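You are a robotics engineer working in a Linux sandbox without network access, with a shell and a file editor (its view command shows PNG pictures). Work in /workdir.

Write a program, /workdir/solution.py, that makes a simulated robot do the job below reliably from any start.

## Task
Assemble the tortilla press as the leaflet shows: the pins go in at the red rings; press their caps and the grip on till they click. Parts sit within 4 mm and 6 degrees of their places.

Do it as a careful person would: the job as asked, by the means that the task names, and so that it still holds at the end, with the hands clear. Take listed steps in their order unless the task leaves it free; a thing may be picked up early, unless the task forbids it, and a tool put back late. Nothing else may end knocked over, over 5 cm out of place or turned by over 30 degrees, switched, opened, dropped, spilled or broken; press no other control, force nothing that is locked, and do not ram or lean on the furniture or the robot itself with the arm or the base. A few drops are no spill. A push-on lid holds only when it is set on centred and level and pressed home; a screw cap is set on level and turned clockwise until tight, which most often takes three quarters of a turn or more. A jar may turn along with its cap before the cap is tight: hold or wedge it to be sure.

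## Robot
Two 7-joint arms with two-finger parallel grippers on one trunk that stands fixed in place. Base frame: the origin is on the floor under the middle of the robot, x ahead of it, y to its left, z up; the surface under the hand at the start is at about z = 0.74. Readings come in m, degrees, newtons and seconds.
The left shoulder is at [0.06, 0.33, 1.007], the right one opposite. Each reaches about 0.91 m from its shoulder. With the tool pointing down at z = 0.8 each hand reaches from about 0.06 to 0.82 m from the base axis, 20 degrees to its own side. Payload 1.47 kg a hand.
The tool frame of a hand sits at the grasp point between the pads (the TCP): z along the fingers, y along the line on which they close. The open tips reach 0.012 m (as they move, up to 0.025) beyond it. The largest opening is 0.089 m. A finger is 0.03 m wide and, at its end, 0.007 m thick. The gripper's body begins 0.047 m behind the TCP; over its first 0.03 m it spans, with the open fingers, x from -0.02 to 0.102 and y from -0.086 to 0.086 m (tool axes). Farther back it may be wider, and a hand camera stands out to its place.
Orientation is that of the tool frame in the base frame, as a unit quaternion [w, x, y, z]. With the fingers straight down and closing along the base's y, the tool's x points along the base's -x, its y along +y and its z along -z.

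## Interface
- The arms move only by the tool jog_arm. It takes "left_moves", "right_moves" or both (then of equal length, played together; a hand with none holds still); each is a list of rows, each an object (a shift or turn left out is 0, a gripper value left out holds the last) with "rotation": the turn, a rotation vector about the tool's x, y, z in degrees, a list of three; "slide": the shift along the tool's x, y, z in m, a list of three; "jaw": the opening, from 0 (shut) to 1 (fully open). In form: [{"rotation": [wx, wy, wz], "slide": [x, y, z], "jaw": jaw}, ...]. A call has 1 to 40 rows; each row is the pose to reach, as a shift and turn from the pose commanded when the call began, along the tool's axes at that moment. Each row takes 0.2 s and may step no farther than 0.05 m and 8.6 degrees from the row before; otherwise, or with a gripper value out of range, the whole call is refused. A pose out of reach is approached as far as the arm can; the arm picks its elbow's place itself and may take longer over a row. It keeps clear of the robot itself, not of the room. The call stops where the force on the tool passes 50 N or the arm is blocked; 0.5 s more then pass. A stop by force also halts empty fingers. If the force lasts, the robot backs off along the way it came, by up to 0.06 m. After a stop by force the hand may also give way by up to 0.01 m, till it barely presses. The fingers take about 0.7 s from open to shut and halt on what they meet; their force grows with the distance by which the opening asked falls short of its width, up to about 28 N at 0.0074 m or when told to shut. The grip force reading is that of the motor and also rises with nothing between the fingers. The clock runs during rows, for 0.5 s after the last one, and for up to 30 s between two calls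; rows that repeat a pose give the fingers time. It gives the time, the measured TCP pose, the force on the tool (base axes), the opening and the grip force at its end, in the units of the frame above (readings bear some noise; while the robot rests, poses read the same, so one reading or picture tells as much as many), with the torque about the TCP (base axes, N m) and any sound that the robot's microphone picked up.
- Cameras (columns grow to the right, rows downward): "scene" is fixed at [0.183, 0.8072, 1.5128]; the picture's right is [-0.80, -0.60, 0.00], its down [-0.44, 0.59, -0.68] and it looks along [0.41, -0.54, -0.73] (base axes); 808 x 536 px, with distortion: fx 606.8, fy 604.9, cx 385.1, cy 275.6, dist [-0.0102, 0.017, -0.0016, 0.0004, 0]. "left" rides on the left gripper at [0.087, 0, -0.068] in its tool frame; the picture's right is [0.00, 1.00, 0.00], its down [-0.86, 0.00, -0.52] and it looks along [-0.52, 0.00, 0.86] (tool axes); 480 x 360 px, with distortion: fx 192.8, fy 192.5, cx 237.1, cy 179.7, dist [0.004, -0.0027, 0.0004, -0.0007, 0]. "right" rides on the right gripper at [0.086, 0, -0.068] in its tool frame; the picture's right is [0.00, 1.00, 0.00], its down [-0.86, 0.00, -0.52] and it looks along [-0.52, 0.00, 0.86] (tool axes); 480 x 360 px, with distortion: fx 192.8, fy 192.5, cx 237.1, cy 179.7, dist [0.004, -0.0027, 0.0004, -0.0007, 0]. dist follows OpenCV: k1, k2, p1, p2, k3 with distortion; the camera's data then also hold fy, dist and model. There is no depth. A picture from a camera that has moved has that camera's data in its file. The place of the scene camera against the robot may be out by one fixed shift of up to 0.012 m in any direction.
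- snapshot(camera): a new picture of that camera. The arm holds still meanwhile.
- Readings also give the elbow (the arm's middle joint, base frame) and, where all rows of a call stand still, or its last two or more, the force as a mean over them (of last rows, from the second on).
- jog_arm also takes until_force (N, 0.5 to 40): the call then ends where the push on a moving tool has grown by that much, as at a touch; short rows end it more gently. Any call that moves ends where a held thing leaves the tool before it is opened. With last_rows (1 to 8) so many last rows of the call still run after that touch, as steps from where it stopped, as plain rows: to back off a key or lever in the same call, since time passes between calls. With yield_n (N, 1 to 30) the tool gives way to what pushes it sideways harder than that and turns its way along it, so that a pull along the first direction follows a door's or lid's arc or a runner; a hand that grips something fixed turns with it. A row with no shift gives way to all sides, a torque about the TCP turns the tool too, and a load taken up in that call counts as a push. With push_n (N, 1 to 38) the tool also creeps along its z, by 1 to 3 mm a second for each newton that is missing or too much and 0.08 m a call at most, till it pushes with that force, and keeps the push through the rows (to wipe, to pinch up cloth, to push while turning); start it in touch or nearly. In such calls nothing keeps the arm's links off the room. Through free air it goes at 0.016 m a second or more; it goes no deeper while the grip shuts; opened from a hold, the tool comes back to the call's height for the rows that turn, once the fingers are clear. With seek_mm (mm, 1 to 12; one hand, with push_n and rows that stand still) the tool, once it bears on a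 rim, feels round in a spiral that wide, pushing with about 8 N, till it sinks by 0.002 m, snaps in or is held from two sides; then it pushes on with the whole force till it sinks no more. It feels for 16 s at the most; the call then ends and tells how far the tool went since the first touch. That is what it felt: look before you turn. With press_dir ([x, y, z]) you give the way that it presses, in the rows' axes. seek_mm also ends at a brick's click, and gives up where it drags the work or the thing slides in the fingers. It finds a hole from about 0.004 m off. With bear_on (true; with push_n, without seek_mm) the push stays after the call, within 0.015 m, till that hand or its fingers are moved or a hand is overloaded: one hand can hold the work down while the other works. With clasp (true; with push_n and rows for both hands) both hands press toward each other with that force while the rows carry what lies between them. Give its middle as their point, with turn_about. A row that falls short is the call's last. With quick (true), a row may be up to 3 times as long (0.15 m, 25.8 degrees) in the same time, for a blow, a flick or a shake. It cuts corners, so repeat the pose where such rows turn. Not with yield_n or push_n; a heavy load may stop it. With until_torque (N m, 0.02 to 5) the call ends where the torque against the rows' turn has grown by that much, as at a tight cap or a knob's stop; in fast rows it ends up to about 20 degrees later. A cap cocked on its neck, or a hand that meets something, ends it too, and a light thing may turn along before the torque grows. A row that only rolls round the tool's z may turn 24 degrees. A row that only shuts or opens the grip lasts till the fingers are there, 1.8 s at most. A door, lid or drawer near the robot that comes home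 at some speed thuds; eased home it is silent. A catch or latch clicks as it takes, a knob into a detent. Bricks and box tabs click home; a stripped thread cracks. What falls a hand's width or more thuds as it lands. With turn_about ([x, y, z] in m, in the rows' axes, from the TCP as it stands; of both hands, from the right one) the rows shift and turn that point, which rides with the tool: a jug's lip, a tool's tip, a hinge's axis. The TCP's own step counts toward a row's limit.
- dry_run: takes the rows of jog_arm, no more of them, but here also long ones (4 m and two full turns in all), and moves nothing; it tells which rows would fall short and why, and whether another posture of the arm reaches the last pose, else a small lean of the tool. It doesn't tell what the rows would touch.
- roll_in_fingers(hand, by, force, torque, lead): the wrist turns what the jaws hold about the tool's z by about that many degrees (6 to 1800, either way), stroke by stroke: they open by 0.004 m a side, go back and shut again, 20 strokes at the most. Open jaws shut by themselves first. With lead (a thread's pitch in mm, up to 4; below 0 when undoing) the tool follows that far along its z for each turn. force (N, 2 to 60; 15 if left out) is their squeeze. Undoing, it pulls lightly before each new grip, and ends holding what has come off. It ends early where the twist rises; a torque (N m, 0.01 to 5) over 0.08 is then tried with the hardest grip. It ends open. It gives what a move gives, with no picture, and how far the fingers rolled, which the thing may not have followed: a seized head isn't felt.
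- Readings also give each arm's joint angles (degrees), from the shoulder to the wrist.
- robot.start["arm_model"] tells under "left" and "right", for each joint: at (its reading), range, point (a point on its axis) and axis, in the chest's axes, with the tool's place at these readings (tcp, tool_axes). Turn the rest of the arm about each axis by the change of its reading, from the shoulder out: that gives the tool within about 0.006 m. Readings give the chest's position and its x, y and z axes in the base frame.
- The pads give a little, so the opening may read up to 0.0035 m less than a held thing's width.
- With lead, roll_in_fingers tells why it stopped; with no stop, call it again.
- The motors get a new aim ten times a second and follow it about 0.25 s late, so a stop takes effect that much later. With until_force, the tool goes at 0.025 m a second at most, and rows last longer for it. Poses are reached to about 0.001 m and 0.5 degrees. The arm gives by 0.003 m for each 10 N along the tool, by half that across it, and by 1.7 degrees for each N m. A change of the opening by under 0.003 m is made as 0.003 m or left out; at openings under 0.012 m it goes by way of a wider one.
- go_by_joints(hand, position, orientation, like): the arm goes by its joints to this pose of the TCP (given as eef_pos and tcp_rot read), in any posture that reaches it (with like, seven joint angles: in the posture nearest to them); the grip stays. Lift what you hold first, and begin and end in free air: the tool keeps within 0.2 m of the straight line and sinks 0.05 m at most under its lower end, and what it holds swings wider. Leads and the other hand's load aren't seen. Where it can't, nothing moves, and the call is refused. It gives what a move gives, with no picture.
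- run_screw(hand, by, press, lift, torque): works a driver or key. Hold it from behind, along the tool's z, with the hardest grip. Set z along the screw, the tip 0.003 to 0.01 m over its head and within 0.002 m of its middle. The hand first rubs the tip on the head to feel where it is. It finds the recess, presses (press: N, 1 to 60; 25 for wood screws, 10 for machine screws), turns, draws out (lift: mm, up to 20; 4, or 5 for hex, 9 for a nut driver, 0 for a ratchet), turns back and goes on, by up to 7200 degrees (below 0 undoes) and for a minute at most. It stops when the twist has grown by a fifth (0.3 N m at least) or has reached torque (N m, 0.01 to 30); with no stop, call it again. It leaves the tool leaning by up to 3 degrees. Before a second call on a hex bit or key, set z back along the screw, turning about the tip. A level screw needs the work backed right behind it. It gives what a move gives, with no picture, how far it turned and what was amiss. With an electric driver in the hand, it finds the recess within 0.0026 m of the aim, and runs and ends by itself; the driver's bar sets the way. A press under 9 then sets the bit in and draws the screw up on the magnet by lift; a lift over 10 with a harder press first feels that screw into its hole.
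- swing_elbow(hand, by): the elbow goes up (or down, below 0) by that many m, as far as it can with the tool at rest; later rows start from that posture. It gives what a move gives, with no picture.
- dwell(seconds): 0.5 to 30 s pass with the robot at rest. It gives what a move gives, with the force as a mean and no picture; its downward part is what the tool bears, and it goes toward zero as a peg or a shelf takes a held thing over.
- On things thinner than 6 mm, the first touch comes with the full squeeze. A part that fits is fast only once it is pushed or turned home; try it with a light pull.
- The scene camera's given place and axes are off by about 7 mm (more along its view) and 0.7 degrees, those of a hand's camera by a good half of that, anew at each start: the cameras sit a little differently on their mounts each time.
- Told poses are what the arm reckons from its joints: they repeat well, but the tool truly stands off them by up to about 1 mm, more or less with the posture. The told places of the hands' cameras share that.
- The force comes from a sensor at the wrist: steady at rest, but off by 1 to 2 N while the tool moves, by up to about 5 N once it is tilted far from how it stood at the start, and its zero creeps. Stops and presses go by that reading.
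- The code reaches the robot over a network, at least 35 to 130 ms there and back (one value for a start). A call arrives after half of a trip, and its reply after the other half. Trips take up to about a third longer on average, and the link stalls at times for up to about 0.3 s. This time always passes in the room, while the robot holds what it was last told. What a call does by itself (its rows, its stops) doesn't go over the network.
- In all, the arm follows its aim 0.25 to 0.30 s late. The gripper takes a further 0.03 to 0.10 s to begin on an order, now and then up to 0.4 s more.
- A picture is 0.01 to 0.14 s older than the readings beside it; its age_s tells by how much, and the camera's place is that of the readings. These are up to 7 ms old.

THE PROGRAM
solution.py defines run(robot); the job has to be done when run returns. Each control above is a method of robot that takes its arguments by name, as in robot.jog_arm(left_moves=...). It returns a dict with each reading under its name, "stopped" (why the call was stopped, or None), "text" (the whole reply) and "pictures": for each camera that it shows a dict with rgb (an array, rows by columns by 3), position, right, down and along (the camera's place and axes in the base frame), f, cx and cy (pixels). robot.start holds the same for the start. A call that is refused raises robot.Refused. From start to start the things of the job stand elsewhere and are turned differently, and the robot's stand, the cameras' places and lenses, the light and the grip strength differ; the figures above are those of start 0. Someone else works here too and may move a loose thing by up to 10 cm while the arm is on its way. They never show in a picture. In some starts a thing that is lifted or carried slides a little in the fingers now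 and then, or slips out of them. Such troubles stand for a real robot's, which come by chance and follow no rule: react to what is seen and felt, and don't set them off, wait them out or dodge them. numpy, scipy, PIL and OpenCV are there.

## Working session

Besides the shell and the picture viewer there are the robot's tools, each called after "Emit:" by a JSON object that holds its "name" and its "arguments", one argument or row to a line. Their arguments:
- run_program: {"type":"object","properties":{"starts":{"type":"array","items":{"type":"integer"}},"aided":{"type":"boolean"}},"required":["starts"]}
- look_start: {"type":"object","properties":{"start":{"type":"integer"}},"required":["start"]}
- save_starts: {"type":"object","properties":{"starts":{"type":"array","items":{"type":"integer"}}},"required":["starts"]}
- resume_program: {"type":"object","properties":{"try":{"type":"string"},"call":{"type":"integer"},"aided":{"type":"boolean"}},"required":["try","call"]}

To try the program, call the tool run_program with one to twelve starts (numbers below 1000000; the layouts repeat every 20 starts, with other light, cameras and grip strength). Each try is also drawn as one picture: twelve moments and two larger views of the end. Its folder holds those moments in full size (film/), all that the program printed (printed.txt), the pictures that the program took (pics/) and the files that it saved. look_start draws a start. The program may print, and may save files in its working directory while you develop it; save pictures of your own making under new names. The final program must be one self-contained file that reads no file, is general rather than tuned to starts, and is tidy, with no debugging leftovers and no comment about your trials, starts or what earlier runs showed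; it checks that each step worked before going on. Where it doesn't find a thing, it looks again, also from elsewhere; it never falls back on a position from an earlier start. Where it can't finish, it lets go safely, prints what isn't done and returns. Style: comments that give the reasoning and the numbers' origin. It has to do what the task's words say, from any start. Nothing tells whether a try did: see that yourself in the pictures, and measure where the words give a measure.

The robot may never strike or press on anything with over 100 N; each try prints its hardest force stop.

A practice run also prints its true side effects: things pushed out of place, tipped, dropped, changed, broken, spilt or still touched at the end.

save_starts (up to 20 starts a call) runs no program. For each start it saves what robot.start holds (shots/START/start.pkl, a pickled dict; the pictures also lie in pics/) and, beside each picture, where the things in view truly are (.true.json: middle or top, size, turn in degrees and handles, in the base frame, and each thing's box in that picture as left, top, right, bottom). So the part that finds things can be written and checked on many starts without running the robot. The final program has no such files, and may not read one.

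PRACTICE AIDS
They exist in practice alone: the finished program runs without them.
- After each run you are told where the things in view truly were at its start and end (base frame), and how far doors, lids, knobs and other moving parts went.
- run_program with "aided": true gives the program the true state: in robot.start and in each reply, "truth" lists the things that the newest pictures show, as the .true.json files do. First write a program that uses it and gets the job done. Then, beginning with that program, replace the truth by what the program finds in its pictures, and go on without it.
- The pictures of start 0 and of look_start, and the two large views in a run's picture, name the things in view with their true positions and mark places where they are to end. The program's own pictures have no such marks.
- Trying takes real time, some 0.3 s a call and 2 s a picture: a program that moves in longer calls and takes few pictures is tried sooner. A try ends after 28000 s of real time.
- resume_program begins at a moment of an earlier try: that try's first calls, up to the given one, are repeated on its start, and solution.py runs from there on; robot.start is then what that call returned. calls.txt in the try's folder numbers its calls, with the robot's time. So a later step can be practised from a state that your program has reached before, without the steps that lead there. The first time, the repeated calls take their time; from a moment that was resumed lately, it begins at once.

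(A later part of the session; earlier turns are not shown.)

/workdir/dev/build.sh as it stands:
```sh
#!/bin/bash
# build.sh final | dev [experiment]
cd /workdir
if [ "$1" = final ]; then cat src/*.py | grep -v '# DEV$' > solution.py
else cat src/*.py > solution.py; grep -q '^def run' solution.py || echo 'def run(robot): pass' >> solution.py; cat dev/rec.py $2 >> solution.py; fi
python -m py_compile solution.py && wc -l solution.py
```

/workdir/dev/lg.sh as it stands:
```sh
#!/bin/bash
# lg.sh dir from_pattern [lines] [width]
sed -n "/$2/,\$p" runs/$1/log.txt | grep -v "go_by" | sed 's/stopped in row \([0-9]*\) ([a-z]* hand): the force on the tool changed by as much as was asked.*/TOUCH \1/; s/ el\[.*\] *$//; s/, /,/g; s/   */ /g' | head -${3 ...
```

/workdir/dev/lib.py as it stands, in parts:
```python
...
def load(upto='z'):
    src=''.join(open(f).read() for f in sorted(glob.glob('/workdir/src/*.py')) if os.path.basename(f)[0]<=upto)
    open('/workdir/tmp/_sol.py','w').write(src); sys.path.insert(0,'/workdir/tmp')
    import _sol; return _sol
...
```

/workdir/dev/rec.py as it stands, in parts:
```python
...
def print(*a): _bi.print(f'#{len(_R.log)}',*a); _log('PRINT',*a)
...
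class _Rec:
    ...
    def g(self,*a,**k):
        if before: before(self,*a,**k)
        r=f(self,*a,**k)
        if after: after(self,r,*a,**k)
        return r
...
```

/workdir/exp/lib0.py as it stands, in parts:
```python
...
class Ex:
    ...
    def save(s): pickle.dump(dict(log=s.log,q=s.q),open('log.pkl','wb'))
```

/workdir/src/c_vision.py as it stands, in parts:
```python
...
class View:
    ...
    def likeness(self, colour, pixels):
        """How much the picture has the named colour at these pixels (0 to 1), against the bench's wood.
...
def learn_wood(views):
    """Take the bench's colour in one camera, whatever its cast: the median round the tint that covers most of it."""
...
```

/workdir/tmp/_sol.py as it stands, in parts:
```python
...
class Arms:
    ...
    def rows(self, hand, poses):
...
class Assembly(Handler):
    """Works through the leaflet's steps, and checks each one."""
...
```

Emit:
{"name": "save_starts", "arguments": {
  "starts": [1060,1061,1062,1063,1064,1065,1066,1067,1068,1069,1070,1071,1072,1073,1074,1075,1076,1077,1078,1079]
}}

```text
shots/1060: start.pkl, pics/000_scene.true.json, pics/000_right.true.json, pics/000_left.true.json
shots/1061: start.pkl, pics/000_scene.true.json, pics/000_right.true.json, pics/000_left.true.json
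shots/1062: start.pkl, pics/000_scene.true.json, pics/000_right.true.json, pics/000_left.true.json
shots/1063: start.pkl, pics/000_scene.true.json, pics/000_right.true.json, pics/000_left.true.json
shots/1064: start.pkl, pics/000_scene.true.json, pics/000_right.true.json, pics/000_left.true.json
shots/1065: start.pkl, pics/000_scene.true.json, pics/000_right.true.json, pics/000_left.true.json
shots/1066: start.pkl, pics/000_scene.true.json, pics/000_right.true.json, pics/000_left.true.json
shots/1067: start.pkl, pics/000_scene.true.json, pics/000_right.true.json, pics/000_left.true.json
shots/1068: start.pkl, pics/000_scene.true.json, pics/000_right.true.json, pics/000_left.true.json
shots/1069: start.pkl, pics/000_scene.true.json, pics/000_right.true.json, pics/000_left.true.json
shots/1070: start.pkl, pics/000_scene.true.json, pics/000_right.true.json, pics/000_left.true.json
shots/1071: start.pkl, pics/000_scene.true.json, pics/000_right.true.json, pics/000_left.true.json
shots/1072: start.pkl, pics/000_scene.true.json, pics/000_right.true.json, pics/000_left.true.json
shots/1073: start.pkl, pics/000_scene.true.json, pics/000_right.true.json, pics/000_left.true.json
shots/1074: start.pkl, pics/000_scene.true.json, pics/000_right.true.json, pics/000_left.true.json
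shots/1075: start.pkl, pics/000_scene.true.json, pics/000_right.true.json, pics/000_left.true.json
shots/1076: start.pkl, pics/000_scene.true.json, pics/000_right.true.json, pics/000_left.true.json
shots/1077: start.pkl, pics/000_scene.true.json, pics/000_right.true.json, pics/000_left.true.json
shots/1078: start.pkl, pics/000_scene.true.json, pics/000_right.true.json, pics/000_left.true.json
shots/1079: start.pkl, pics/000_scene.true.json, pics/000_right.true.json, pics/000_left.true.json
```

Emit:
{"name": "save_starts", "arguments": {
  "starts": [1080,1081,1082,1083,1084,1085,1086,1087,1088,1089,1090,1091,1092,1093,1094,1095,1096,1097,1098,1099]
}}

```text
shots/1080: start.pkl, pics/000_scene.true.json, pics/000_right.true.json, pics/000_left.true.json
shots/1081: start.pkl, pics/000_scene.true.json, pics/000_right.true.json, pics/000_left.true.json
shots/1082: start.pkl, pics/000_scene.true.json, pics/000_right.true.json, pics/000_left.true.json
shots/1083: start.pkl, pics/000_scene.true.json, pics/000_right.true.json, pics/000_left.true.json
shots/1084: start.pkl, pics/000_scene.true.json, pics/000_right.true.json, pics/000_left.true.json
shots/1085: start.pkl, pics/000_scene.true.json, pics/000_right.true.json, pics/000_left.true.json
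shots/1086: start.pkl, pics/000_scene.true.json, pics/000_right.true.json, pics/000_left.true.json
shots/1087: start.pkl, pics/000_scene.true.json, pics/000_right.true.json, pics/000_left.true.json
shots/1088: start.pkl, pics/000_scene.true.json, pics/000_right.true.json, pics/000_left.true.json
shots/1089: start.pkl, pics/000_scene.true.json, pics/000_right.true.json, pics/000_left.true.json
shots/1090: start.pkl, pics/000_scene.true.json, pics/000_right.true.json, pics/000_left.true.json
shots/1091: start.pkl, pics/000_scene.true.json, pics/000_right.true.json, pics/000_left.true.json
shots/1092: start.pkl, pics/000_scene.true.json, pics/000_right.true.json, pics/000_left.true.json
shots/1093: start.pkl, pics/000_scene.true.json, pics/000_right.true.json, pics/000_left.true.json
shots/1094: start.pkl, pics/000_scene.true.json, pics/000_right.true.json, pics/000_left.true.json
shots/1095: start.pkl, pics/000_scene.true.json, pics/000_right.true.json, pics/000_left.true.json
shots/1096: start.pkl, pics/000_scene.true.json, pics/000_right.true.json, pics/000_left.true.json
shots/1097: start.pkl, pics/000_scene.true.json, pics/000_right.true.json, pics/000_left.true.json
shots/1098: start.pkl, pics/000_scene.true.json, pics/000_right.true.json, pics/000_left.true.json
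shots/1099: start.pkl, pics/000_scene.true.json, pics/000_right.true.json, pics/000_left.true.json
```

Emit:
{"name": "save_starts", "arguments": {
  "starts": [1100,1101,1102,1103,1104,1105,1106,1107,1108,1109,1110,1111,1112,1113,1114,1115,1116,1117,1118,1119]
}}

```text
shots/1100: start.pkl, pics/000_scene.true.json, pics/000_right.true.json, pics/000_left.true.json
shots/1101: start.pkl, pics/000_scene.true.json, pics/000_right.true.json, pics/000_left.true.json
shots/1102: start.pkl, pics/000_scene.true.json, pics/000_right.true.json, pics/000_left.true.json
shots/1103: start.pkl, pics/000_scene.true.json, pics/000_right.true.json, pics/000_left.true.json
shots/1104: start.pkl, pics/000_scene.true.json, pics/000_right.true.json, pics/000_left.true.json
shots/1105: start.pkl, pics/000_scene.true.json, pics/000_right.true.json, pics/000_left.true.json
shots/1106: start.pkl, pics/000_scene.true.json, pics/000_right.true.json, pics/000_left.true.json
shots/1107: start.pkl, pics/000_scene.true.json, pics/000_right.true.json, pics/000_left.true.json
shots/1108: start.pkl, pics/000_scene.true.json, pics/000_right.true.json, pics/000_left.true.json
shots/1109: start.pkl, pics/000_scene.true.json, pics/000_right.true.json, pics/000_left.true.json
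shots/1110: start.pkl, pics/000_scene.true.json, pics/000_right.true.json, pics/000_left.true.json
shots/1111: start.pkl, pics/000_scene.true.json, pics/000_right.true.json, pics/000_left.true.json
shots/1112: start.pkl, pics/000_scene.true.json, pics/000_right.true.json, pics/000_left.true.json
shots/1113: start.pkl, pics/000_scene.true.json, pics/000_right.true.json, pics/000_left.true.json
shots/1114: start.pkl, pics/000_scene.true.json, pics/000_right.true.json, pics/000_left.true.json
shots/1115: start.pkl, pics/000_scene.true.json, pics/000_right.true.json, pics/000_left.true.json
shots/1116: start.pkl, pics/000_scene.true.json, pics/000_right.true.json, pics/000_left.true.json
shots/1117: start.pkl, pics/000_scene.true.json, pics/000_right.true.json, pics/000_left.true.json
shots/1118: start.pkl, pics/000_scene.true.json, pics/000_right.true.json, pics/000_left.true.json
shots/1119: start.pkl, pics/000_scene.true.json, pics/000_right.true.json, pics/000_left.true.json
```

Emit:
{"name": "save_starts", "arguments": {
  "starts": [1120,1121,1122,1123,1124,1125,1126,1127,1128,1129,1130,1131,1132,1133,1134,1135,1136,1137,1138,1139]
}}

```text
shots/1120: start.pkl, pics/000_scene.true.json, pics/000_right.true.json, pics/000_left.true.json
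shots/1121: start.pkl, pics/000_scene.true.json, pics/000_right.true.json, pics/000_left.true.json
shots/1122: start.pkl, pics/000_scene.true.json, pics/000_right.true.json, pics/000_left.true.json
shots/1123: start.pkl, pics/000_scene.true.json, pics/000_right.true.json, pics/000_left.true.json
shots/1124: start.pkl, pics/000_scene.true.json, pics/000_right.true.json, pics/000_left.true.json
shots/1125: start.pkl, pics/000_scene.true.json, pics/000_right.true.json, pics/000_left.true.json
shots/1126: start.pkl, pics/000_scene.true.json, pics/000_right.true.json, pics/000_left.true.json
shots/1127: start.pkl, pics/000_scene.true.json, pics/000_right.true.json, pics/000_left.true.json
shots/1128: start.pkl, pics/000_scene.true.json, pics/000_right.true.json, pics/000_left.true.json
shots/1129: start.pkl, pics/000_scene.true.json, pics/000_right.true.json, pics/000_left.true.json
shots/1130: start.pkl, pics/000_scene.true.json, pics/000_right.true.json, pics/000_left.true.json
shots/1131: start.pkl, pics/000_scene.true.json, pics/000_right.true.json, pics/000_left.true.json
shots/1132: start.pkl, pics/000_scene.true.json, pics/000_right.true.json, pics/000_left.true.json
shots/1133: start.pkl, pics/000_scene.true.json, pics/000_right.true.json, pics/000_left.true.json
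shots/1134: start.pkl, pics/000_scene.true.json, pics/000_right.true.json, pics/000_left.true.json
shots/1135: start.pkl, pics/000_scene.true.json, pics/000_right.true.json, pics/000_left.true.json
shots/1136: start.pkl, pics/000_scene.true.json, pics/000_right.true.json, pics/000_left.true.json
shots/1137: start.pkl, pics/000_scene.true.json, pics/000_right.true.json, pics/000_left.true.json
shots/1138: start.pkl, pics/000_scene.true.json, pics/000_right.true.json, pics/000_left.true.json
shots/1139: start.pkl, pics/000_scene.true.json, pics/000_right.true.json, pics/000_left.true.json
```

Emit:
{"name": "save_starts", "arguments": {
  "starts": [1140,1141,1142,1143,1144,1145,1146,1147,1148,1149,1150,1151,1152,1153,1154,1155,1156,1157,1158,1159]
}}

```text
shots/1140: start.pkl, pics/000_scene.true.json, pics/000_right.true.json, pics/000_left.true.json
shots/1141: start.pkl, pics/000_scene.true.json, pics/000_right.true.json, pics/000_left.true.json
shots/1142: start.pkl, pics/000_scene.true.json, pics/000_right.true.json, pics/000_left.true.json
shots/1143: start.pkl, pics/000_scene.true.json, pics/000_right.true.json, pics/000_left.true.json
shots/1144: start.pkl, pics/000_scene.true.json, pics/000_right.true.json, pics/000_left.true.json
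shots/1145: start.pkl, pics/000_scene.true.json, pics/000_right.true.json, pics/000_left.true.json
shots/1146: start.pkl, pics/000_scene.true.json, pics/000_right.true.json, pics/000_left.true.json
shots/1147: start.pkl, pics/000_scene.true.json, pics/000_right.true.json, pics/000_left.true.json
shots/1148: start.pkl, pics/000_scene.true.json, pics/000_right.true.json, pics/000_left.true.json
shots/1149: start.pkl, pics/000_scene.true.json, pics/000_right.true.json, pics/000_left.true.json
shots/1150: start.pkl, pics/000_scene.true.json, pics/000_right.true.json, pics/000_left.true.json
shots/1151: start.pkl, pics/000_scene.true.json, pics/000_right.true.json, pics/000_left.true.json
shots/1152: start.pkl, pics/000_scene.true.json, pics/000_right.true.json, pics/000_left.true.json
shots/1153: start.pkl, pics/000_scene.true.json, pics/000_right.true.json, pics/000_left.true.json
shots/1154: start.pkl, pics/000_scene.true.json, pics/000_right.true.json, pics/000_left.true.json
shots/1155: start.pkl, pics/000_scene.true.json, pics/000_right.true.json, pics/000_left.true.json
shots/1156: start.pkl, pics/000_scene.true.json, pics/000_right.true.json, pics/000_left.true.json
shots/1157: start.pkl, pics/000_scene.true.json, pics/000_right.true.json, pics/000_left.true.json
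shots/1158: start.pkl, pics/000_scene.true.json, pics/000_right.true.json, pics/000_left.true.json
shots/1159: start.pkl, pics/000_scene.true.json, pics/000_right.true.json, pics/000_left.true.json
```

```bash
cd /workdir && cat > dev/t46.py <<'E'
# camera conditions over saved starts
import os; os.environ['OMP_NUM_THREADS']=os.environ['OPENBLAS_NUM_THREADS']='1'
import sys; sys.path.insert(0,'dev')
from lib import *
S=load('h'); rows=[]
def cond(i,s):
    class R: start=s
    job=S.Assembly(R)
    for h,v in job.latest.items():
        S.learn_wood([v]); g=s['pictures'][h]['rgb'].astype(np.float32); m=v.likeness('wood',np.dstack(np.meshgrid(np.arange(480),np.arange(360))))>0.8
        m=cv2.erode(m.astype(np.uint8),np.ones((7,7)))>0; grey=g.mean(2)
        noise=np.median(np.abs(grey-cv2.blur(grey,(3,3)))[m])*1.57
        hf=np.hypot(cv2.Sobel(grey,-1,1,0),cv2.Sobel(grey,-1,0,1)); g2=cv2.GaussianBlur(grey,(0,0),2); lf=np.hypot(cv2.Sobel(g2,-1,1,0),cv2.Sobel(g2,-1,0,1))
        k=lf>np.percentile(lf,99); rows.append((i,h=='left',*v.camera.wood,noise,np.percentile(hf[k],90)/np.percentile(lf[k],90),(g.max(2)[m]>=253).mean(),m.mean()))
for i in range(1000,1160): cond(i,pickle.load(open(f'shots/{i}/start.pkl','rb')))
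a=np.array(rows); np.save('tmp/cond.npy',a); np.set_printoptions(suppress=True,linewidth=200,precision=2)
a=np.c_[a,a[:,2]-a[:,3]]
for k,n in enumerate(['red','yellow','bright','noise','sharp','sat','share','r-y'],2):
    o=np.argsort(a[:,k]); print(n,np.percentile(a[:,k],[5,50,95]),'low',[f'{a[j,0]:.0f}{"RL"[int(a[j,1])]}:{a[j,k]:.2f}' for j in o[:4]],'high',[f'{a[j,0]:.0f}{"RL"[int(a[j,1])]}:{a[j,k]:.2f}' for j in o[-4:]])
E
python dev/t46.py
```

```text
red [0.13 0.18 0.24] low ['1024R:0.09', '1041L:0.10', '1056L:0.10', '1062R:0.10'] high ['1120L:0.25', '1067R:0.26', '1115L:0.26', '1104L:0.26']
yellow [0.2  0.27 0.33] low ['1155R:0.18', '1061L:0.18', '1017L:0.18', '1155L:0.18'] high ['1069L:0.35', '1116R:0.35', '1112R:0.36', '1120L:0.36']
bright [4.79 5.   5.17] low ['1115R:4.65', '1090L:4.66', '1098L:4.71', '1116L:4.71'] high ['1130R:5.27', '1133R:5.32', '1122R:5.35', '1022R:5.38']
noise [0.93 1.51 2.21] low ['1129L:0.81', '1002L:0.81', '1140R:0.81', '1123L:0.87'] high ['1133L:2.38', '1027R:2.44', '1108R:2.44', '1034L:2.50']
sharp [1.82 2.24 2.7 ] low ['1071R:1.65', '1059R:1.70', '1047L:1.73', '1154R:1.74'] high ['1120L:2.81', '1136L:2.81', '1016L:2.84', '1121L:2.93']
sat [0.   0.   0.02] low ['1094L:0.00', '1100L:0.00', '1099L:0.00', '1098R:0.00'] high ['1130R:0.11', '1122R:0.20', '1133R:0.27', '1022R:0.57']
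share [0.13 0.21 0.32] low ['1022R:0.10', '1112R:0.12', '1122R:0.12', '1147R:0.12'] high ['1060L:0.36', '1084L:0.37', '1091L:0.39', '1053L:0.42']
r-y [-0.13 -0.09 -0.04] low ['1095R:-0.15', '1095L:-0.14', '1138L:-0.14', '1071R:-0.14'] high ['1064L:-0.02', '1133R:-0.02', '1064R:-0.01', '1052L:-0.01']
```

```bash
cd /workdir && dev/build.sh dev
```

```text
2472 solution.py
```

Emit:
{"name": "run_program", "arguments": {
  "starts": [89,1022,1133,1115,1090,1071,1059,1047,1120,1155,1034,1024]
}}

```text
start 89: the program ran to its end; ended at 1013 s after 454 calls; force stops 0; side effects: none; picture: runs/027_start89/film.png
truly, at the start (base frame, m): press base middle [0.599, 0.154, 0.796], turned -87.0 degrees; press lid middle [0.548, 0.435, 0.763], turned 154.0 degrees; press lever middle [0.528, 0.001, 0.754], turned -92.0 degrees; hinge pin middle [0.459, -0.168, 0.76], turned -80.0 degrees; hinge pin middle [0.512, -0.158, 0.76], turned -80.0 degrees; lever grip middle [0.642, -0.11, 0.752], turned -99.0 degrees; end cap middle [0.548, -0.054, 0.751], turned 33.0 degrees; end cap middle [0.657, -0.18, 0.751], turned 40.0 degrees; pin rest middle [0.485, -0.158, 0.75], turned -80.0 degrees
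truly, at the end (base frame, m): press base middle [0.6, 0.154, 0.796], turned -86.0 degrees; press lid middle [0.62, 0.156, 0.793], turned -86.0 degrees; press lever middle [0.578, 0.153, 0.831], turned -86.0 degrees; hinge pin middle [0.484, 0.145, 0.83], turned -137.0 degrees; hinge pin middle [0.716, 0.16, 0.794], turned -177.0 degrees; lever grip middle [0.696, 0.161, 0.831], turned -86.0 degrees; end cap middle [0.481, 0.2, 0.83], turned -177.0 degrees; drip pan middle [0.575, 0.655, 0.752], turned 0.0 degrees; pressure knob middle [0.56, 0.745, 0.779], turned -90.0 degrees; parts board middle [0.56, 0.805, 0.758], turned -90.0 degrees; crank handle middle [0.675, 0.751, 0.752], turned 148.0 degrees; pin rest middle [0.485, -0.158, 0.75], turned -80.0 degrees
#309 lever's pin's cap: the lever's pin's cap does not go on
#454 The press is assembled.
#454 calls 454 real 1650 cpu 47

start 1022: the program ran to its end; ended at 934 s after 404 calls; force stops 0; side effects: none; picture: runs/027_start1022/film.png
truly, at the start (base frame, m): press base middle [0.601, 0.153, 0.796], turned -96.0 degrees; press lid middle [0.65, 0.418, 0.763], turned 61.0 degrees; press lever middle [0.658, 0.005, 0.754], turned -90.0 degrees; hinge pin middle [0.507, -0.082, 0.76], turned -103.0 degrees; hinge pin middle [0.56, -0.094, 0.76], turned -103.0 degrees; lever grip middle [0.64, -0.1, 0.752], turned -63.0 degrees; end cap middle [0.703, -0.077, 0.751], turned 8.0 degrees; end cap middle [0.844, -0.135, 0.751], turned 21.0 degrees; pin rest middle [0.535, -0.083, 0.75], turned -103.0 degrees
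truly, at the end (base frame, m): press base middle [0.602, 0.153, 0.796], turned -96.0 degrees; press lid middle [0.622, 0.151, 0.793], turned -96.0 degrees; press lever middle [0.58, 0.156, 0.831], turned -97.0 degrees; hinge pin middle [0.486, 0.164, 0.83], turned -6.0 degrees; hinge pin middle [0.716, 0.139, 0.794], turned -97.0 degrees; lever grip middle [0.698, 0.142, 0.831], turned -97.0 degrees; end cap middle [0.492, 0.218, 0.83], turned 170.0 degrees; end cap middle [0.722, 0.193, 0.794], turned 174.0 degrees; drip pan middle [0.625, 0.655, 0.752], turned 0.0 degrees; pressure knob middle [0.61, 0.745, 0.779], turned -90.0 degrees; parts board middle [0.61, 0.805, 0.758], turned -90.0 degrees
#40 lid: the lid slipped out of the fingers
#404 The press is assembled.
#404 calls 404 real 1405 cpu 42

start 1133: the program ran to its end; ended at 872 s after 398 calls; force stops 0; side effects: none; picture: runs/027_start1133/film.png
truly, at the start (base frame, m): press base middle [0.63, 0.173, 0.796], turned -105.0 degrees; press lid middle [0.559, 0.465, 0.763], turned 38.0 degrees; press lever middle [0.675, -0.009, 0.754], turned -85.0 degrees; hinge pin middle [0.475, -0.101, 0.76], turned -103.0 degrees; hinge pin middle [0.528, -0.113, 0.76], turned -103.0 degrees; lever grip middle [0.694, -0.083, 0.752], turned -118.0 degrees; end cap middle [0.634, -0.14, 0.751], turned -18.0 degrees; end cap middle [0.597, -0.074, 0.751], turned 14.0 degrees; pin rest middle [0.503, -0.102, 0.75], turned -103.0 degrees
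truly, at the end (base frame, m): press base middle [0.632, 0.174, 0.796], turned -103.0 degrees; press lid middle [0.651, 0.169, 0.793], turned -103.0 degrees; press lever middle [0.607, 0.179, 0.831], turned -103.0 degrees; hinge pin middle [0.744, 0.146, 0.794], turned -104.0 degrees; hinge pin middle [0.517, 0.199, 0.83], turned -104.0 degrees; lever grip middle [0.723, 0.152, 0.831], turned -103.0 degrees; end cap middle [0.529, 0.252, 0.83], turned 166.0 degrees; end cap middle [0.757, 0.199, 0.794], turned 166.0 degrees; brass wing nut middle [0.485, 0.735, 0.75], turned -90.0 degrees; brass wing nut middle [0.545, 0.735, 0.75], turned -90.0 degrees; drip pan middle [0.625, 0.655, 0.752], turned 0.0 degrees; pressure knob middle [0.61, 0.745, 0.779], turned -90.0 degrees; lower bearing middle [0.485, 0.81, 0.753], turned -90.0 degrees; upper bearing middle [0.547, 0.81, 0.775], turned -90.0 degrees; parts board middle [0.61, 0.805, 0.758], turned -90.0 degrees; lower bearing middle [0.485, 0.88, 0.753], turned -90.0 degrees
#176 lever: the lever slipped out of the fingers
#398 The press is assembled.
#398 calls 398 real 1299 cpu 36

start 1115: the program ran to its end; ended at 831 s after 364 calls; force stops 0; side effects: none; picture: runs/027_start1115/film.png
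truly, at the start (base frame, m): press base middle [0.612, 0.175, 0.796], turned -77.0 degrees; press lid middle [0.595, 0.473, 0.763], turned 99.0 degrees; press lever middle [0.719, 0.009, 0.754], turned -93.0 degrees; hinge pin middle [0.462, -0.098, 0.76], turned -126.0 degrees; hinge pin middle [0.506, -0.13, 0.76], turned -126.0 degrees; lever grip middle [0.625, -0.093, 0.752], turned -65.0 degrees; end cap middle [0.602, -0.156, 0.751], turned 10.0 degrees; end cap middle [0.775, -0.142, 0.751], turned -19.0 degrees; pin rest middle [0.487, -0.11, 0.75], turned -126.0 degrees
truly, at the end (base frame, m): press base middle [0.613, 0.176, 0.796], turned -77.0 degrees; press lid middle [0.631, 0.182, 0.793], turned -77.0 degrees; press lever middle [0.591, 0.172, 0.831], turned -77.0 degrees; hinge pin middle [0.726, 0.201, 0.794], turned -167.0 degrees; hinge pin middle [0.5, 0.148, 0.83], turned -150.0 degrees; lever grip middle [0.707, 0.199, 0.831], turned -77.0 degrees; end cap middle [0.714, 0.254, 0.794], turned -167.0 degrees; end cap middle [0.487, 0.201, 0.83], turned 13.0 degrees; brass wing nut middle [0.435, 0.735, 0.75], turned -90.0 degrees; drip pan middle [0.575, 0.655, 0.752], turned 0.0 degrees; pressure knob middle [0.56, 0.745, 0.779], turned -90.0 degrees; brass wing nut middle [0.495, 0.735, 0.75], turned -90.0 degrees; lower bearing middle [0.435, 0.81, 0.753], turned -90.0 degrees; parts board middle [0.56, 0.805, 0.758], turned -90.0 degrees; upper bearing middle [0.497, 0.81, 0.775], turned -90.0 degrees; coil spring middle [0.56, 0.815, 0.761], turned -90.0 degrees
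#364 The press is assembled.
#364 calls 364 real 1261 cpu 31

start 1090: the program ran to its end; ended at 927 s after 405 calls; force stops 0; side effects: none; picture: runs/027_start1090/film.png
truly, at the start (base frame, m): press base middle [0.611, 0.138, 0.796], turned -91.0 degrees; press lid middle [0.616, 0.41, 0.763], turned 130.0 degrees; press lever middle [0.636, -0.062, 0.754], turned -87.0 degrees; hinge pin middle [0.47, -0.19, 0.76], turned -103.0 degrees; hinge pin middle [0.522, -0.202, 0.76], turned -103.0 degrees; lever grip middle [0.597, -0.128, 0.752], turned -95.0 degrees; end cap middle [0.68, -0.166, 0.751], turned -3.0 degrees; end cap middle [0.781, -0.158, 0.751], turned 4.0 degrees; pin rest middle [0.497, -0.191, 0.75], turned -103.0 degrees
truly, at the end (base frame, m): press base middle [0.613, 0.138, 0.796], turned -90.0 degrees; press lid middle [0.633, 0.139, 0.793], turned -91.0 degrees; press lever middle [0.588, 0.139, 0.831], turned -91.0 degrees; hinge pin middle [0.728, 0.137, 0.794], turned 179.0 degrees; hinge pin middle [0.495, 0.137, 0.83], turned -92.0 degrees; lever grip middle [0.707, 0.138, 0.831], turned -91.0 degrees; end cap middle [0.729, 0.191, 0.794], turned 179.0 degrees; end cap middle [0.495, 0.192, 0.83], turned 0.0 degrees; brass wing nut middle [0.435, 0.685, 0.75], turned -90.0 degrees; pressure knob middle [0.56, 0.695, 0.779], turned -90.0 degrees; brass wing nut middle [0.495, 0.685, 0.75], turned -90.0 degrees; drip pan middle [0.575, 0.605, 0.752], turned 0.0 degrees; lower bearing middle [0.435, 0.76, 0.753], turned -90.0 degrees; parts board middle [0.56, 0.755, 0.758], turned -90.0 degrees; upper bearing middle [0.497, 0.76, 0.775], turned -90.0 degrees; coil spring middle [0.56,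 0.765, 0.761], turned -90.0 degrees
#39 lid: the lid slipped out of the fingers
#198 lever: the lever slipped out of the fingers
#405 The press is assembled.
#405 calls 405 real 1355 cpu 44

start 1071: the program ran to its end; ended at 888 s after 396 calls; force stops 0; side effects: none; picture: runs/027_start1071/film.png
truly, at the start (base frame, m): press base middle [0.604, 0.168, 0.796], turned -83.0 degrees; press lid middle [0.581, 0.457, 0.763], turned 83.0 degrees; press lever middle [0.548, 0.002, 0.754], turned -98.0 degrees; hinge pin middle [0.468, -0.185, 0.76], turned -57.0 degrees; hinge pin middle [0.514, -0.156, 0.76], turned -57.0 degrees; lever grip middle [0.743, -0.078, 0.752], turned -56.0 degrees; end cap middle [0.642, -0.074, 0.751], turned 49.0 degrees; end cap middle [0.597, -0.178, 0.751], turned 9.0 degrees; pin rest middle [0.488, -0.166, 0.75], turned -57.0 degrees
truly, at the end (base frame, m): press base middle [0.606, 0.168, 0.796], turned -82.0 degrees; press lid middle [0.626, 0.172, 0.793], turned -82.0 degrees; press lever middle [0.584, 0.165, 0.831], turned -82.0 degrees; hinge pin middle [0.721, 0.183, 0.794], turned -172.0 degrees; hinge pin middle [0.491, 0.151, 0.83], turned -83.0 degrees; lever grip middle [0.702, 0.18, 0.831], turned -82.0 degrees; end cap middle [0.484, 0.205, 0.83], turned -172.0 degrees; end cap middle [0.713, 0.238, 0.794], turned -172.0 degrees; drip pan middle [0.575, 0.655, 0.752], turned 0.0 degrees; crank handle middle [0.675, 0.751, 0.752], turned 148.0 degrees; pin rest middle [0.488, -0.166, 0.75], turned -57.0 degrees
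#396 The press is assembled.
#396 calls 396 real 1351 cpu 31

start 1059: the program ran to its end; ended at 942 s after 420 calls; force stops 0; side effects: none; picture: runs/027_start1059/film.png
truly, at the start (base frame, m): press base middle [0.66, 0.096, 0.796], turned -91.0 degrees; press lid middle [0.606, 0.394, 0.763], turned -59.0 degrees; press lever middle [0.649, -0.045, 0.754], turned -92.0 degrees; hinge pin middle [0.533, -0.151, 0.76], turned -84.0 degrees; hinge pin middle [0.586, -0.145, 0.76], turned -84.0 degrees; lever grip middle [0.673, -0.139, 0.752], turned -77.0 degrees; end cap middle [0.621, -0.251, 0.751], turned 42.0 degrees; end cap middle [0.571, -0.238, 0.751], turned 26.0 degrees; pin rest middle [0.559, -0.143, 0.75], turned -84.0 degrees
truly, at the end (base frame, m): press base middle [0.663, 0.097, 0.796], turned -91.0 degrees; press lid middle [0.684, 0.098, 0.793], turned -92.0 degrees; press lever middle [0.641, 0.099, 0.831], turned -91.0 degrees; hinge pin middle [0.547, 0.098, 0.83], turned -92.0 degrees; hinge pin middle [0.779, 0.093, 0.794], turned 178.0 degrees; lever grip middle [0.76, 0.096, 0.831], turned -91.0 degrees; end cap middle [0.548, 0.153, 0.83], turned 178.0 degrees; end cap middle [0.781, 0.147, 0.794], turned 178.0 degrees; brass wing nut middle [0.545, 0.685, 0.75], turned -90.0 degrees; pressure knob middle [0.61, 0.695, 0.779], turned -90.0 degrees; drip pan middle [0.625, 0.605, 0.752], turned 0.0 degrees; parts board middle [0.61, 0.755, 0.758], turned -90.0 degrees; crank handle middle [0.725, 0.701, 0.752], turned 148.0 degrees
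#420 The press is assembled.
#420 calls 420 real 1434 cpu 45

start 1047: the program ran to its end; ended at 962 s after 418 calls; force stops 0; side effects: none; picture: runs/027_start1047/film.png
truly, at the start (base frame, m): press base middle [0.606, 0.204, 0.796], turned -94.0 degrees; press lid middle [0.627, 0.501, 0.763], turned -19.0 degrees; press lever middle [0.717, 0.041, 0.754], turned -80.0 degrees; hinge pin middle [0.479, -0.1, 0.76], turned -74.0 degrees; hinge pin middle [0.531, -0.086, 0.76], turned -74.0 degrees; lever grip middle [0.771, -0.044, 0.752], turned -87.0 degrees; end cap middle [0.606, -0.142, 0.751], turned -17.0 degrees; end cap middle [0.705, -0.144, 0.751], turned 9.0 degrees; pin rest middle [0.503, -0.088, 0.75], turned -74.0 degrees
truly, at the end (base frame, m): press base middle [0.606, 0.204, 0.796], turned -93.0 degrees; press lid middle [0.626, 0.203, 0.793], turned -93.0 degrees; press lever middle [0.582, 0.205, 0.831], turned -93.0 degrees; hinge pin middle [0.489, 0.209, 0.83], turned -12.0 degrees; hinge pin middle [0.722, 0.196, 0.794], turned 176.0 degrees; lever grip middle [0.7, 0.199, 0.831], turned -93.0 degrees; end cap middle [0.492, 0.264, 0.83], turned 176.0 degrees; drip pan middle [0.625, 0.705, 0.752], turned 0.0 degrees; brass wing nut middle [0.545, 0.785, 0.75], turned -90.0 degrees; pressure knob middle [0.61, 0.795, 0.779], turned -90.0 degrees; parts board middle [0.61, 0.855, 0.758], turned -90.0 degrees; upper bearing middle [0.547, 0.86, 0.775], turned -90.0 degrees
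#194 lever: the lever slipped out of the fingers
#418 The press is assembled.
#418 calls 418 real 1490 cpu 44

start 1120: the program ran to its end; ended at 770 s after 346 calls; force stops 0; side effects: none; picture: runs/027_start1120/film.png
truly, at the start (base frame, m): press base middle [0.634, 0.201, 0.796], turned -89.0 degrees; press lid middle [0.585, 0.478, 0.763], turned -24.0 degrees; press lever middle [0.733, 0.071, 0.754], turned -90.0 degrees; hinge pin middle [0.436, -0.091, 0.76], turned -94.0 degrees; hinge pin middle [0.49, -0.095, 0.76], turned -94.0 degrees; lever grip middle [0.673, 0.001, 0.752], turned -65.0 degrees; end cap middle [0.556, -0.02, 0.751], turned 39.0 degrees; end cap middle [0.538, -0.118, 0.751], turned -14.0 degrees; pin rest middle [0.463, -0.088, 0.75], turned -94.0 degrees
truly, at the end (base frame, m): press base middle [0.598, 0.202, 0.796], turned -88.0 degrees; press lid middle [0.618, 0.203, 0.793], turned -88.0 degrees; press lever middle [0.575, 0.201, 0.831], turned -88.0 degrees; hinge pin middle [0.714, 0.205, 0.794], turned -178.0 degrees; hinge pin middle [0.481, 0.196, 0.83], turned -89.0 degrees; lever grip middle [0.694, 0.206, 0.831], turned -88.0 degrees; end cap middle [0.712, 0.26, 0.794], turned -178.0 degrees; end cap middle [0.48, 0.25, 0.83], turned -179.0 degrees; drip pan middle [0.575, 0.705, 0.752], turned 0.0 degrees; pressure knob middle [0.56, 0.795, 0.779], turned -90.0 degrees; brass wing nut middle [0.495, 0.785, 0.75], turned -90.0 degrees; parts board middle [0.56, 0.855, 0.758], turned -90.0 degrees
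#346 The press is assembled.
#346 calls 346 real 1212 cpu 32

start 1155: the program ran to its end; ended at 1286 s after 521 calls; force stops 0; side effects: none; picture: runs/027_start1155/film.png
truly, at the start (base frame, m): press base middle [0.612, 0.175, 0.796], turned -77.0 degrees; press lid middle [0.595, 0.473, 0.763], turned 99.0 degrees; press lever middle [0.719, 0.009, 0.754], turned -93.0 degrees; hinge pin middle [0.462, -0.098, 0.76], turned -126.0 degrees; hinge pin middle [0.506, -0.13, 0.76], turned -126.0 degrees; lever grip middle [0.625, -0.093, 0.752], turned -65.0 degrees; end cap middle [0.602, -0.156, 0.751], turned 10.0 degrees; end cap middle [0.775, -0.142, 0.751], turned -19.0 degrees; pin rest middle [0.487, -0.11, 0.75], turned -126.0 degrees
truly, at the end (base frame, m): press base middle [0.619, 0.176, 0.796], turned -75.0 degrees; press lid middle [0.638, 0.182, 0.793], turned -76.0 degrees; press lever middle [0.598, 0.171, 0.831], turned -75.0 degrees; hinge pin middle [0.507, 0.146, 0.83], turned -164.0 degrees; hinge pin middle [0.732, 0.204, 0.794], turned -166.0 degrees; lever grip middle [0.713, 0.201, 0.831], turned -75.0 degrees; end cap middle [0.719, 0.257, 0.794], turned 14.0 degrees; end cap middle [0.493, 0.198, 0.83], turned 15.0 degrees; brass wing nut middle [0.435, 0.735, 0.75], turned -90.0 degrees; drip pan middle [0.575, 0.655, 0.752], turned 0.0 degrees; pressure knob middle [0.56, 0.745, 0.779], turned -90.0 degrees; brass wing nut middle [0.495, 0.735, 0.75], turned -90.0 degrees; parts board middle [0.56, 0.805, 0.758], turned -90.0 degrees; upper bearing middle [0.497, 0.81, 0.775], turned -90.0 degrees; coil spring middle [0.56, 0.815, 0.761], turned -90.0 degrees; crank handle middle [0.675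, 0.751, 0.752], turned 148.0 degrees
#173 lid's pin's cap: it is not in its place
#437 lever's pin's cap: it is not quite home
#521 The press is assembled.
#521 calls 521 real 1795 cpu 60

start 1034: the program ran to its end; ended at 936 s after 385 calls; force stops 0; side effects: none; picture: runs/027_start1034/film.png
truly, at the start (base frame, m): press base middle [0.616, 0.18, 0.796], turned 84.0 degrees; press lid middle [0.596, 0.444, 0.763], turned -94.0 degrees; press lever middle [0.727, 0.01, 0.754], turned -86.0 degrees; hinge pin middle [0.494, -0.093, 0.76], turned -95.0 degrees; hinge pin middle [0.548, -0.097, 0.76], turned -95.0 degrees; lever grip middle [0.702, -0.069, 0.752], turned -105.0 degrees; end cap middle [0.624, -0.061, 0.751], turned 19.0 degrees; end cap middle [0.633, -0.2, 0.751], turned 19.0 degrees; pin rest middle [0.521, -0.09, 0.75], turned -95.0 degrees
truly, at the end (base frame, m): press base middle [0.616, 0.179, 0.796], turned 84.0 degrees; press lid middle [0.597, 0.181, 0.793], turned 84.0 degrees; press lever middle [0.638, 0.176, 0.831], turned 84.0 degrees; hinge pin middle [0.501, 0.192, 0.794], turned -6.0 degrees; hinge pin middle [0.732, 0.169, 0.83], turned 169.0 degrees; lever grip middle [0.52, 0.187, 0.831], turned 84.0 degrees; end cap middle [0.726, 0.113, 0.83], turned 174.0 degrees; end cap middle [0.496, 0.137, 0.794], turned 174.0 degrees; drip pan middle [0.625, 0.655, 0.752], turned 0.0 degrees; pressure knob middle [0.61, 0.745, 0.779], turned -90.0 degrees; parts board middle [0.61, 0.805, 0.758], turned -90.0 degrees
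#385 The press is assembled.
#385 calls 385 real 1376 cpu 36

start 1024: the program ran to its end; ended at 798 s after 344 calls; force stops 0; side effects: none; picture: runs/027_start1024/film.png
truly, at the start (base frame, m): press base middle [0.557, 0.158, 0.796], turned -86.0 degrees; press lid middle [0.584, 0.439, 0.763], turned -55.0 degrees; press lever middle [0.668, 0.005, 0.754], turned -94.0 degrees; hinge pin middle [0.454, -0.125, 0.76], turned -81.0 degrees; hinge pin middle [0.508, -0.116, 0.76], turned -81.0 degrees; lever grip middle [0.69, -0.084, 0.752], turned -110.0 degrees; end cap middle [0.604, -0.09, 0.751], turned 14.0 degrees; end cap middle [0.662, -0.193, 0.751], turned -16.0 degrees; pin rest middle [0.48, -0.116, 0.75], turned -81.0 degrees
truly, at the end (base frame, m): press base middle [0.559, 0.161, 0.796], turned -85.0 degrees; press lid middle [0.579, 0.163, 0.793], turned -85.0 degrees; press lever middle [0.535, 0.158, 0.831], turned -85.0 degrees; hinge pin middle [0.674, 0.17, 0.794], turned -86.0 degrees; hinge pin middle [0.442, 0.148, 0.83], turned 1.0 degrees; lever grip middle [0.653, 0.169, 0.831], turned -85.0 degrees; end cap middle [0.669, 0.224, 0.794], turned 9.0 degrees; end cap middle [0.437, 0.202, 0.83], turned -175.0 degrees; brass wing nut middle [0.435, 0.735, 0.75], turned -90.0 degrees; drip pan middle [0.575, 0.655, 0.752], turned 0.0 degrees; pressure knob middle [0.56, 0.745, 0.779], turned -90.0 degrees; brass wing nut middle [0.495, 0.735, 0.75], turned -90.0 degrees; lower bearing middle [0.435, 0.81, 0.753], turned -90.0 degrees; parts board middle [0.56, 0.805, 0.758], turned -90.0 degrees; upper bearing middle [0.497, 0.81, 0.775], turned -90.0 degrees; crank handle middle [0.675,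 0.751, 0.752], turned 148.0 degrees
#344 The press is assembled.
#344 calls 344 real 1261 cpu 31
```

```bash
cd /workdir && dev/lg.sh 027_start1155 "STEP lid's pin's cap" 120 170 | grep -v "dry\|  fit base\|  fit lid"
```

```text
STEP lid's pin's cap
 FIND_FRONT cap
 # 100 t242 jog 10.0 L [645.8,226.6,899.8] 150/20 w88.8 F[0.23,-0.29,0.34] 
 # 102 t247 jog L [399.9,520.0,1000.6] 130/0 w88.8 F[-0.08,0.05,0.44]
 # 105 t253 jog R [601.1,-143.6,903.3] -90/20 w88.4 F[0.32,0.33,0.53]
 # 106 t258 jog 10.0 R [601.9,-144.0,814.3] -90/20 w88.4 F[0.29,0.25,0.9] 
 # 107 snap right
 fit cap 0.92 [-1.2,-0.0,-0.0] [-0.0,-0.0,0.0]
 fit cap 0.90 [-0.1,0.0,-0.0] [0.0,-0.0,0.0]
 signs 0.92 -0.12
 # 108 t262 jog 10.0 R [601.5,-143.3,891.7] -90/20 w88.4 F[0.1,0.11,0.28] 
 # 110 t270 jog R [578.6,-166.4,911.4] 142/31 w88.4 F[-0.34,1.09,-0.57]
 # 111 t272 jog R [573.7,-170.0,909.2] 120/40 w88.4 F[-0.54,1.51,-0.81]
 # 112 t275 jog 10.0 R [573.8,-170.6,846.9] 120/40 w88.4 F[-0.54,1.4,-0.6] 
 # 113 snap right
 fit cap 0.91 [-1.0,-1.1,-0.2] [-0.0,0.0,-0.0]
 fit cap 0.90 [0.1,0.0,-0.1] [0.0,-0.0,0.1]
 signs 0.91 0.67
 PLAN cap left [601.1,-144.8,770.4] -90/15 -> [705.1,264.6,814.2] -79/21 final
 PICK cap
 # 114 t280 jog 10.0 R [573.9,-169.8,909.4] 120/40 w88.4 F[-0.52,1.45,-0.72] 
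 # 116 t287 jog R [398.7,-519.7,1000.8] -130/0 w88.4 F[-0.32,0.09,0.27]
 # 119 t295 jog L [600.5,-132.4,890.3] -90/15 w29.6 F[0.61,-0.47,0.21]
 # 120 t299 jog 10.0 L [601.1,-133.5,814.0] -90/15 w29.6 F[0.33,-0.2,0.24] 
 # 121 snap left
 fit cap 0.88 [1.8,0.7,-0.2] [0.0,0.0,-0.7]
 # 122 t302 jog 10.0 L [602.9,-147.6,770.4] -90/15 w29.6 F[0.41,-0.08,0.28] 
 # 123 t303 jog L [602.9,-147.6,770.5] -90/15 w21.2 F[0.39,-0.04,0.3]
 # 124 t310 jog 10.0 L [602.8,-147.1,906.4] -90/15 w21.2 F[0.26,-0.16,0.04] 
 # 126 t314 jog L [700.1,287.2,904.1] -79/21 w21.2 F[0.51,-0.17,0.17]
 # 127 t319 jog 10.0 L [699.8,287.0,814.9] -80/21 w21.2 F[0.52,-0.23,0.22] 
 # 129 t325 jog R [610.7,19.8,915.5] -90/40 w88.4 F[-0.42,1.21,-1.02]
 # 130 snap right
 fit base 0.87 [1.4,1.1,-0.6] [0.1,-0.1,0.0]
 sight [25.4,1.0,0.6]
 PRESS [25.4,1.0,0.6]
 # 131 snap left
 fit cap 0.50 [0.9,0.0,0.3] [0.0,-0.0,-0.0]
 fit cap 0.47 [2.7,0.0,-0.6] [-0.0,-0.8,-0.0]
 line_up [-0.6,-0.3,1.1]
 # 133 t333 jog R [735.3,93.5,924.3] 121/52 w0.0 F[-1.09,0.54,-1.67]
 # 134 t335 jog R [738.9,96.0,924.6] 115/52 w0.0 F[-1.32,0.73,-1.74]
 # 135 t341 jog 10.0 R [738.9,95.1,803.9] 115/52 w0.0 F[-1.06,0.68,-1.71] 
 # 136 t343 jog 4.0 R [735.2,116.6,803.9] 115/52 w0.0 F[-0.98,-1.52,-1.61] 
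 # 137 t346 jog 4.0 L [705.9,263.7,814.7] -79/21 w21.2 F[-0.1,0.0,-0.54] 
 short 0.1
 # 138 t348 jog L [706.4,261.2,814.4] -79/21 w21.2 F[-0.52,1.48,-0.24] R [735.1,117.0,804.2] 115/52 w0.0 F[-0.75,-4.67,-1.59] 
 # 139 t349 jog L [706.4,261.1,814.5] -79/21 w21.2 F[-2.01,4.85,0.6] R [735.4,117.2,804.3] 115/52 w0.0 F[-2.76,-8.38,-0.82] 
 # 140 t351 jog L [706.4,261.0,814.6] -79/21 w21.2 F[-5.22,8.04,1.82] R [736.0,117.4,804.1] 115/52 w0.0 F[-3.26,-11.59,-0.43] 
 # 141 t352 jog L [706.8,261.2,814.4] -79/21 w21.2 F[-6.4,10.41,2.02] R [736.5,117.8,804.1] 115/52 w0.0 F[-2.53,-14.05,-0.2] 
 # 142 t354 jog L [707.1,261.8,814.4] -79/20 w21.2 F[-8.14,13.59,2.78] R [737.1,118.7,804.2] 115/52 w0.0 F[-1.3,-16.17,-0.12] 
 # 143 t355 jog L [707.4,262.0,814.4] -78/20 w21.2 F[-8.45,16.49,1.94] R [737.5,119.1,804.2] 115/52 w0.0 F[-1.88,-18.9,0.32] 
 # 144 t357 jog L [708.0,262.2,814.5] -78/20 w21.2 F[-9.55,19.27,2.39] R [738.2,119.8,804.2] 115/52 w0.0 F[-1.29,-21.17,0.29] 
 # 145 t358 jog L [709.0,262.1,814.4] -78/20 w21.2 F[-10.85,22.55,3.16] R [739.0,120.2,804.3] 115/52 w0.0 F[-0.85,-23.31,0.08] 
 # 146 t360 jog L [709.5,262.3,814.4] -78/20 w21.2 F[-11.98,25.35,3.84] R [739.4,120.4,804.4] 114/52 w0.0 F[-0.3,-26.18,0.14] 
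 # 147 t361 jog L [709.4,262.4,814.3] -78/20 w21.2 F[-12.91,27.67,4.29] R [739.5,120.6,804.4] 114/52 w0.0 F[-0.51,-29.4,0.44] 
 # 148 t363 jog L [709.8,262.4,814.3] -78/19 w21.2 F[-13.97,30.8,4.88] R [740.5,120.9,804.5] 114/52 w0.0 F[0.29,-31.47,0.57] 
 # 149 t364 jog L [710.6,262.6,814.3] -77/19 w21.2 F[-14.0,33.15,5.11] R [741.4,121.3,804.4] 114/52 w0.0 F[0.82,-34.03,1.19] 
 # 150 t366 jog L [710.4,262.7,814.6] -77/19 w21.2 F[-15.58,36.07,5.67] R [741.4,120.8,804.4] 114/51 w0.0 F[0.71,-36.39,0.65] stops so far: 1 | stopped in row 4 (right ha
 # 151 t369 jog L [702.6,299.3,814.1] -77/19 w21.2 F[0.39,-0.21,-0.01] R [749.8,84.8,804.2] 114/51 w0.0 F[-1.04,0.64,-1.6] stops so far: 1
 # 152 t370 jog L [702.6,299.3,814.1] -77/19 w25.6 F[0.38,-0.26,0.0] el[0.27,0.36,1.22] stops so far: 1
 # 153 t373 jog 10.0 L [689.6,306.0,856.3] -77/19 w25.6 F[0.36,-0.16,0.03] stops so far: 1
 # 154 t375 jog 10.0 R [753.9,66.1,804.6] 114/51 w0.0 F[-1.36,0.46,-1.83] stops so far: 1
 EXAMINE [36.6,4.6,3.3]
 # 155 t380 jog 10.0 R [754.3,65.8,899.6] 114/51 w0.0 F[-1.35,0.78,-1.61] stops so far: 1
 # 157 t386 jog R [398.9,-520.1,999.5] -130/0 w0.0 F[-0.44,0.2,-0.01] el[0.01,-0.36,1.3] stops so far: 1
 # 159 t391 jog 10.0 L [688.9,306.2,907.0] -77/19 w25.6 F[0.34,-0.33,-0.15] stops so far: 1
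 # 161 t396 jog L [661.7,264.6,899.6] -150/0 w88.8 F[0.27,-0.03,-0.08] el[0.25,0.35,1.23] stops so far: 1
 # 162 t398 jog 10.0 L [660.8,263.5,878.4] -150/0 w88.8 F[0.39,-0.21,-0.19] stops so far: 1
 # 163 snap left
 fit base 0.29 [0.4,2.6,-0.4] [0.3,0.1,0.4]
 fit base 0.53 [1.2,4.1,0.2] [0.0,0.0,1.6]
 fit base 0.58 [-0.1,0.1,0.1] [0.0,0.0,0.0]
 fit lid 0.75 [-0.6,0.2,0.3] [-0.0,-0.1,-0.1]
 # 164 t400 jog 10.0 L [660.5,263.7,888.1] -150/0 w88.8 F[0.33,0.01,-0.2] stops so far: 1
 # 166 t406 jog L [717.1,267.8,896.0] -60/20 w88.8 F[0.45,-0.19,-0.07] el[0.25,0.35,1.23] stops so far: 1
 # 167 t407 jog 10.0 L [717.1,267.9,892.9] -60/20 w88.8 F[0.43,-0.25,-0.06] stops so far: 1
 # 168 snap left
 fit base 0.54 [1.8,1.5,-0.0] [0.1,-0.2,0.1]
 fit base 0.54 [1.6,1.4,-0.0] [-0.0,-0.0,0.1]
 fit lid 0.64 [-1.1,0.2,0.6] [-0.1,-0.1,-0.2]
 # 169 t409 jog 10.0 L [717.2,268.0,896.0] -60/20 w88.8 F[0.43,-0.21,-0.08] stops so far: 1
 # 171 t416 jog L [705.6,297.1,886.8] 150/1 w88.8 F[0.18,-0.03,-0.03] el[0.29,0.37,1.19] stops so far: 1
 # 172 t418 jog 10.0 L [705.9,297.8,861.2] 150/0 w88.8 F[0.33,-0.14,-0.08] stops so far: 1
 # 173 snap left
 fit base 0.63 [-2.5,-1.5,-0.4] [0.2,0.1,-0.1]
 fit lid 0.63 [-1.1,-0.0,0.6] [-0.2,-0.1,-0.4]
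PRINT lid's pin's cap: it is not in its place
 LOCATE cap
 # 174 t421 jog 10.0 L [705.6,298.1,887.0] 150/0 w88.8 F[0.38,-0.02,0.01] stops so far: 1
 # 176 t423 jog L [612.6,293.3,963.9] -180/20 w88.8 F[0.22,-0.21,0.07] el[0.13,0.34,1.3] stops so far: 1
 # 177 snap left
 fit cap 0.91 [-0.4,-1.1,-1.2] [-45.5,81.4,45.5]
 # 179 t427 jog L [671.2,404.6,895.6] 150/20 w88.8 F[0.57,0.01,-0.26] el[0.21,0.44,1.24] stops so far: 1
 # 180 t431 jog 10.0 L [670.7,404.9,812.4] 150/20 w88.8 F[0.46,-0.2,-0.31] stops so far: 1
 # 181 snap left
 # 182 t436 jog 10.0 L [671.1,404.4,896.8] 150/20 w88.8 F[0.5,-0.18,-0.08] stops so far: 1
 # 184 t441 jog L [718.4,365.5,904.3] 60/20 w88.8 F[0.51,-0.18,-0.26] el[0.24,0.43,1.22] stops so far: 1
 # 185 t446 jog 10.0 L [718.9,365.4,814.3] 60/20 w88.8 F[0.44,-0.24,-0.07] stops so far: 1
 # 186 snap left
 # 187 t451 jog 10.0 L [719.6,365.4,904.7] 60/20 w88.8 F[0.25,-0.23,-0.06] stops so far: 1
 # 189 t458 jog L [716.0,353.3,903.8] -121/20 w88.8 F[0.39,-0.09,-0.18] el[0.24,0.35,1.25] stops so far: 1
 # 190 t460 jog L [715.8,351.2,904.5] -90/20 w88.8 F[0.32,-0.17,-0.18] el[0.24,0.35,1.25] stops so far: 1
 # 191 t465 jog 10.0 L [714.8,350.8,813.1] -90/20 w88.8 F[0.37,-0.25,-0.08] stops so far: 1
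 # 192 snap left
 fit cap 0.46 [2.9,-1.9,-1.1] [95.1,-3.9,0.6]
 FALLEN True 0.012 [739.2,360.8,748.4] ypr [-16.0,87.0,2.0] 0.4
 PLAN cap left [733.7,369.3,772.1] 116/47 -> [558.8,355.1,774.3] -150/13 stage
 PICK cap
 # 193 t484 jog 10.0 L [715.3,351.1,904.2] -90/20 w88.8 F[0.26,-0.2,-0.21] stops so far: 1
 # 195 t492 jog L [717.4,394.3,899.7] 130/44 w29.6 F[0.47,-0.05,-0.1] el[0.22,0.51,1.17] stops so far: 1
 # 196 t493 jog L [717.7,398.1,895.8] 116/47 w29.6 F[0.65,-0.19,-0.11] el[0.22,0.53,1.15] stops so far: 1
 # 197 t498 jog 10.0 L [717.5,398.4,802.5] 116/47 w29.6 F[0.53,-0.19,-0.02] stops so far: 1
 # 198 snap left
 fit cap 0.83 [0.0,-1.6,-0.7] [3.2,0.0,-0.2]
 # 199 t502 jog 10.0 L [733.8,368.2,772.9] 113/47 w29.6 F[0.62,-0.22,-0.09] stops so far: 1
 # 200 t503 jog L [733.8,368.1,772.9] 113/47 w21.6 F[0.55,-0.22,0.16] el[0.27,0.53,1.09] stops so far: 1
 LAY_DOWN cap
 # 201 t509 jog 10.0 L [733.1,368.1,909.4] 112/47 w21.6 F[0.49,-0.15,-0.12] stops so far: 1
 # 203 t516 jog L [559.8,356.6,909.1] -150/13 w21.6 F[0.24,0.16,-0.44] el[0.2,0.39,1.26] stops so far: 1
```

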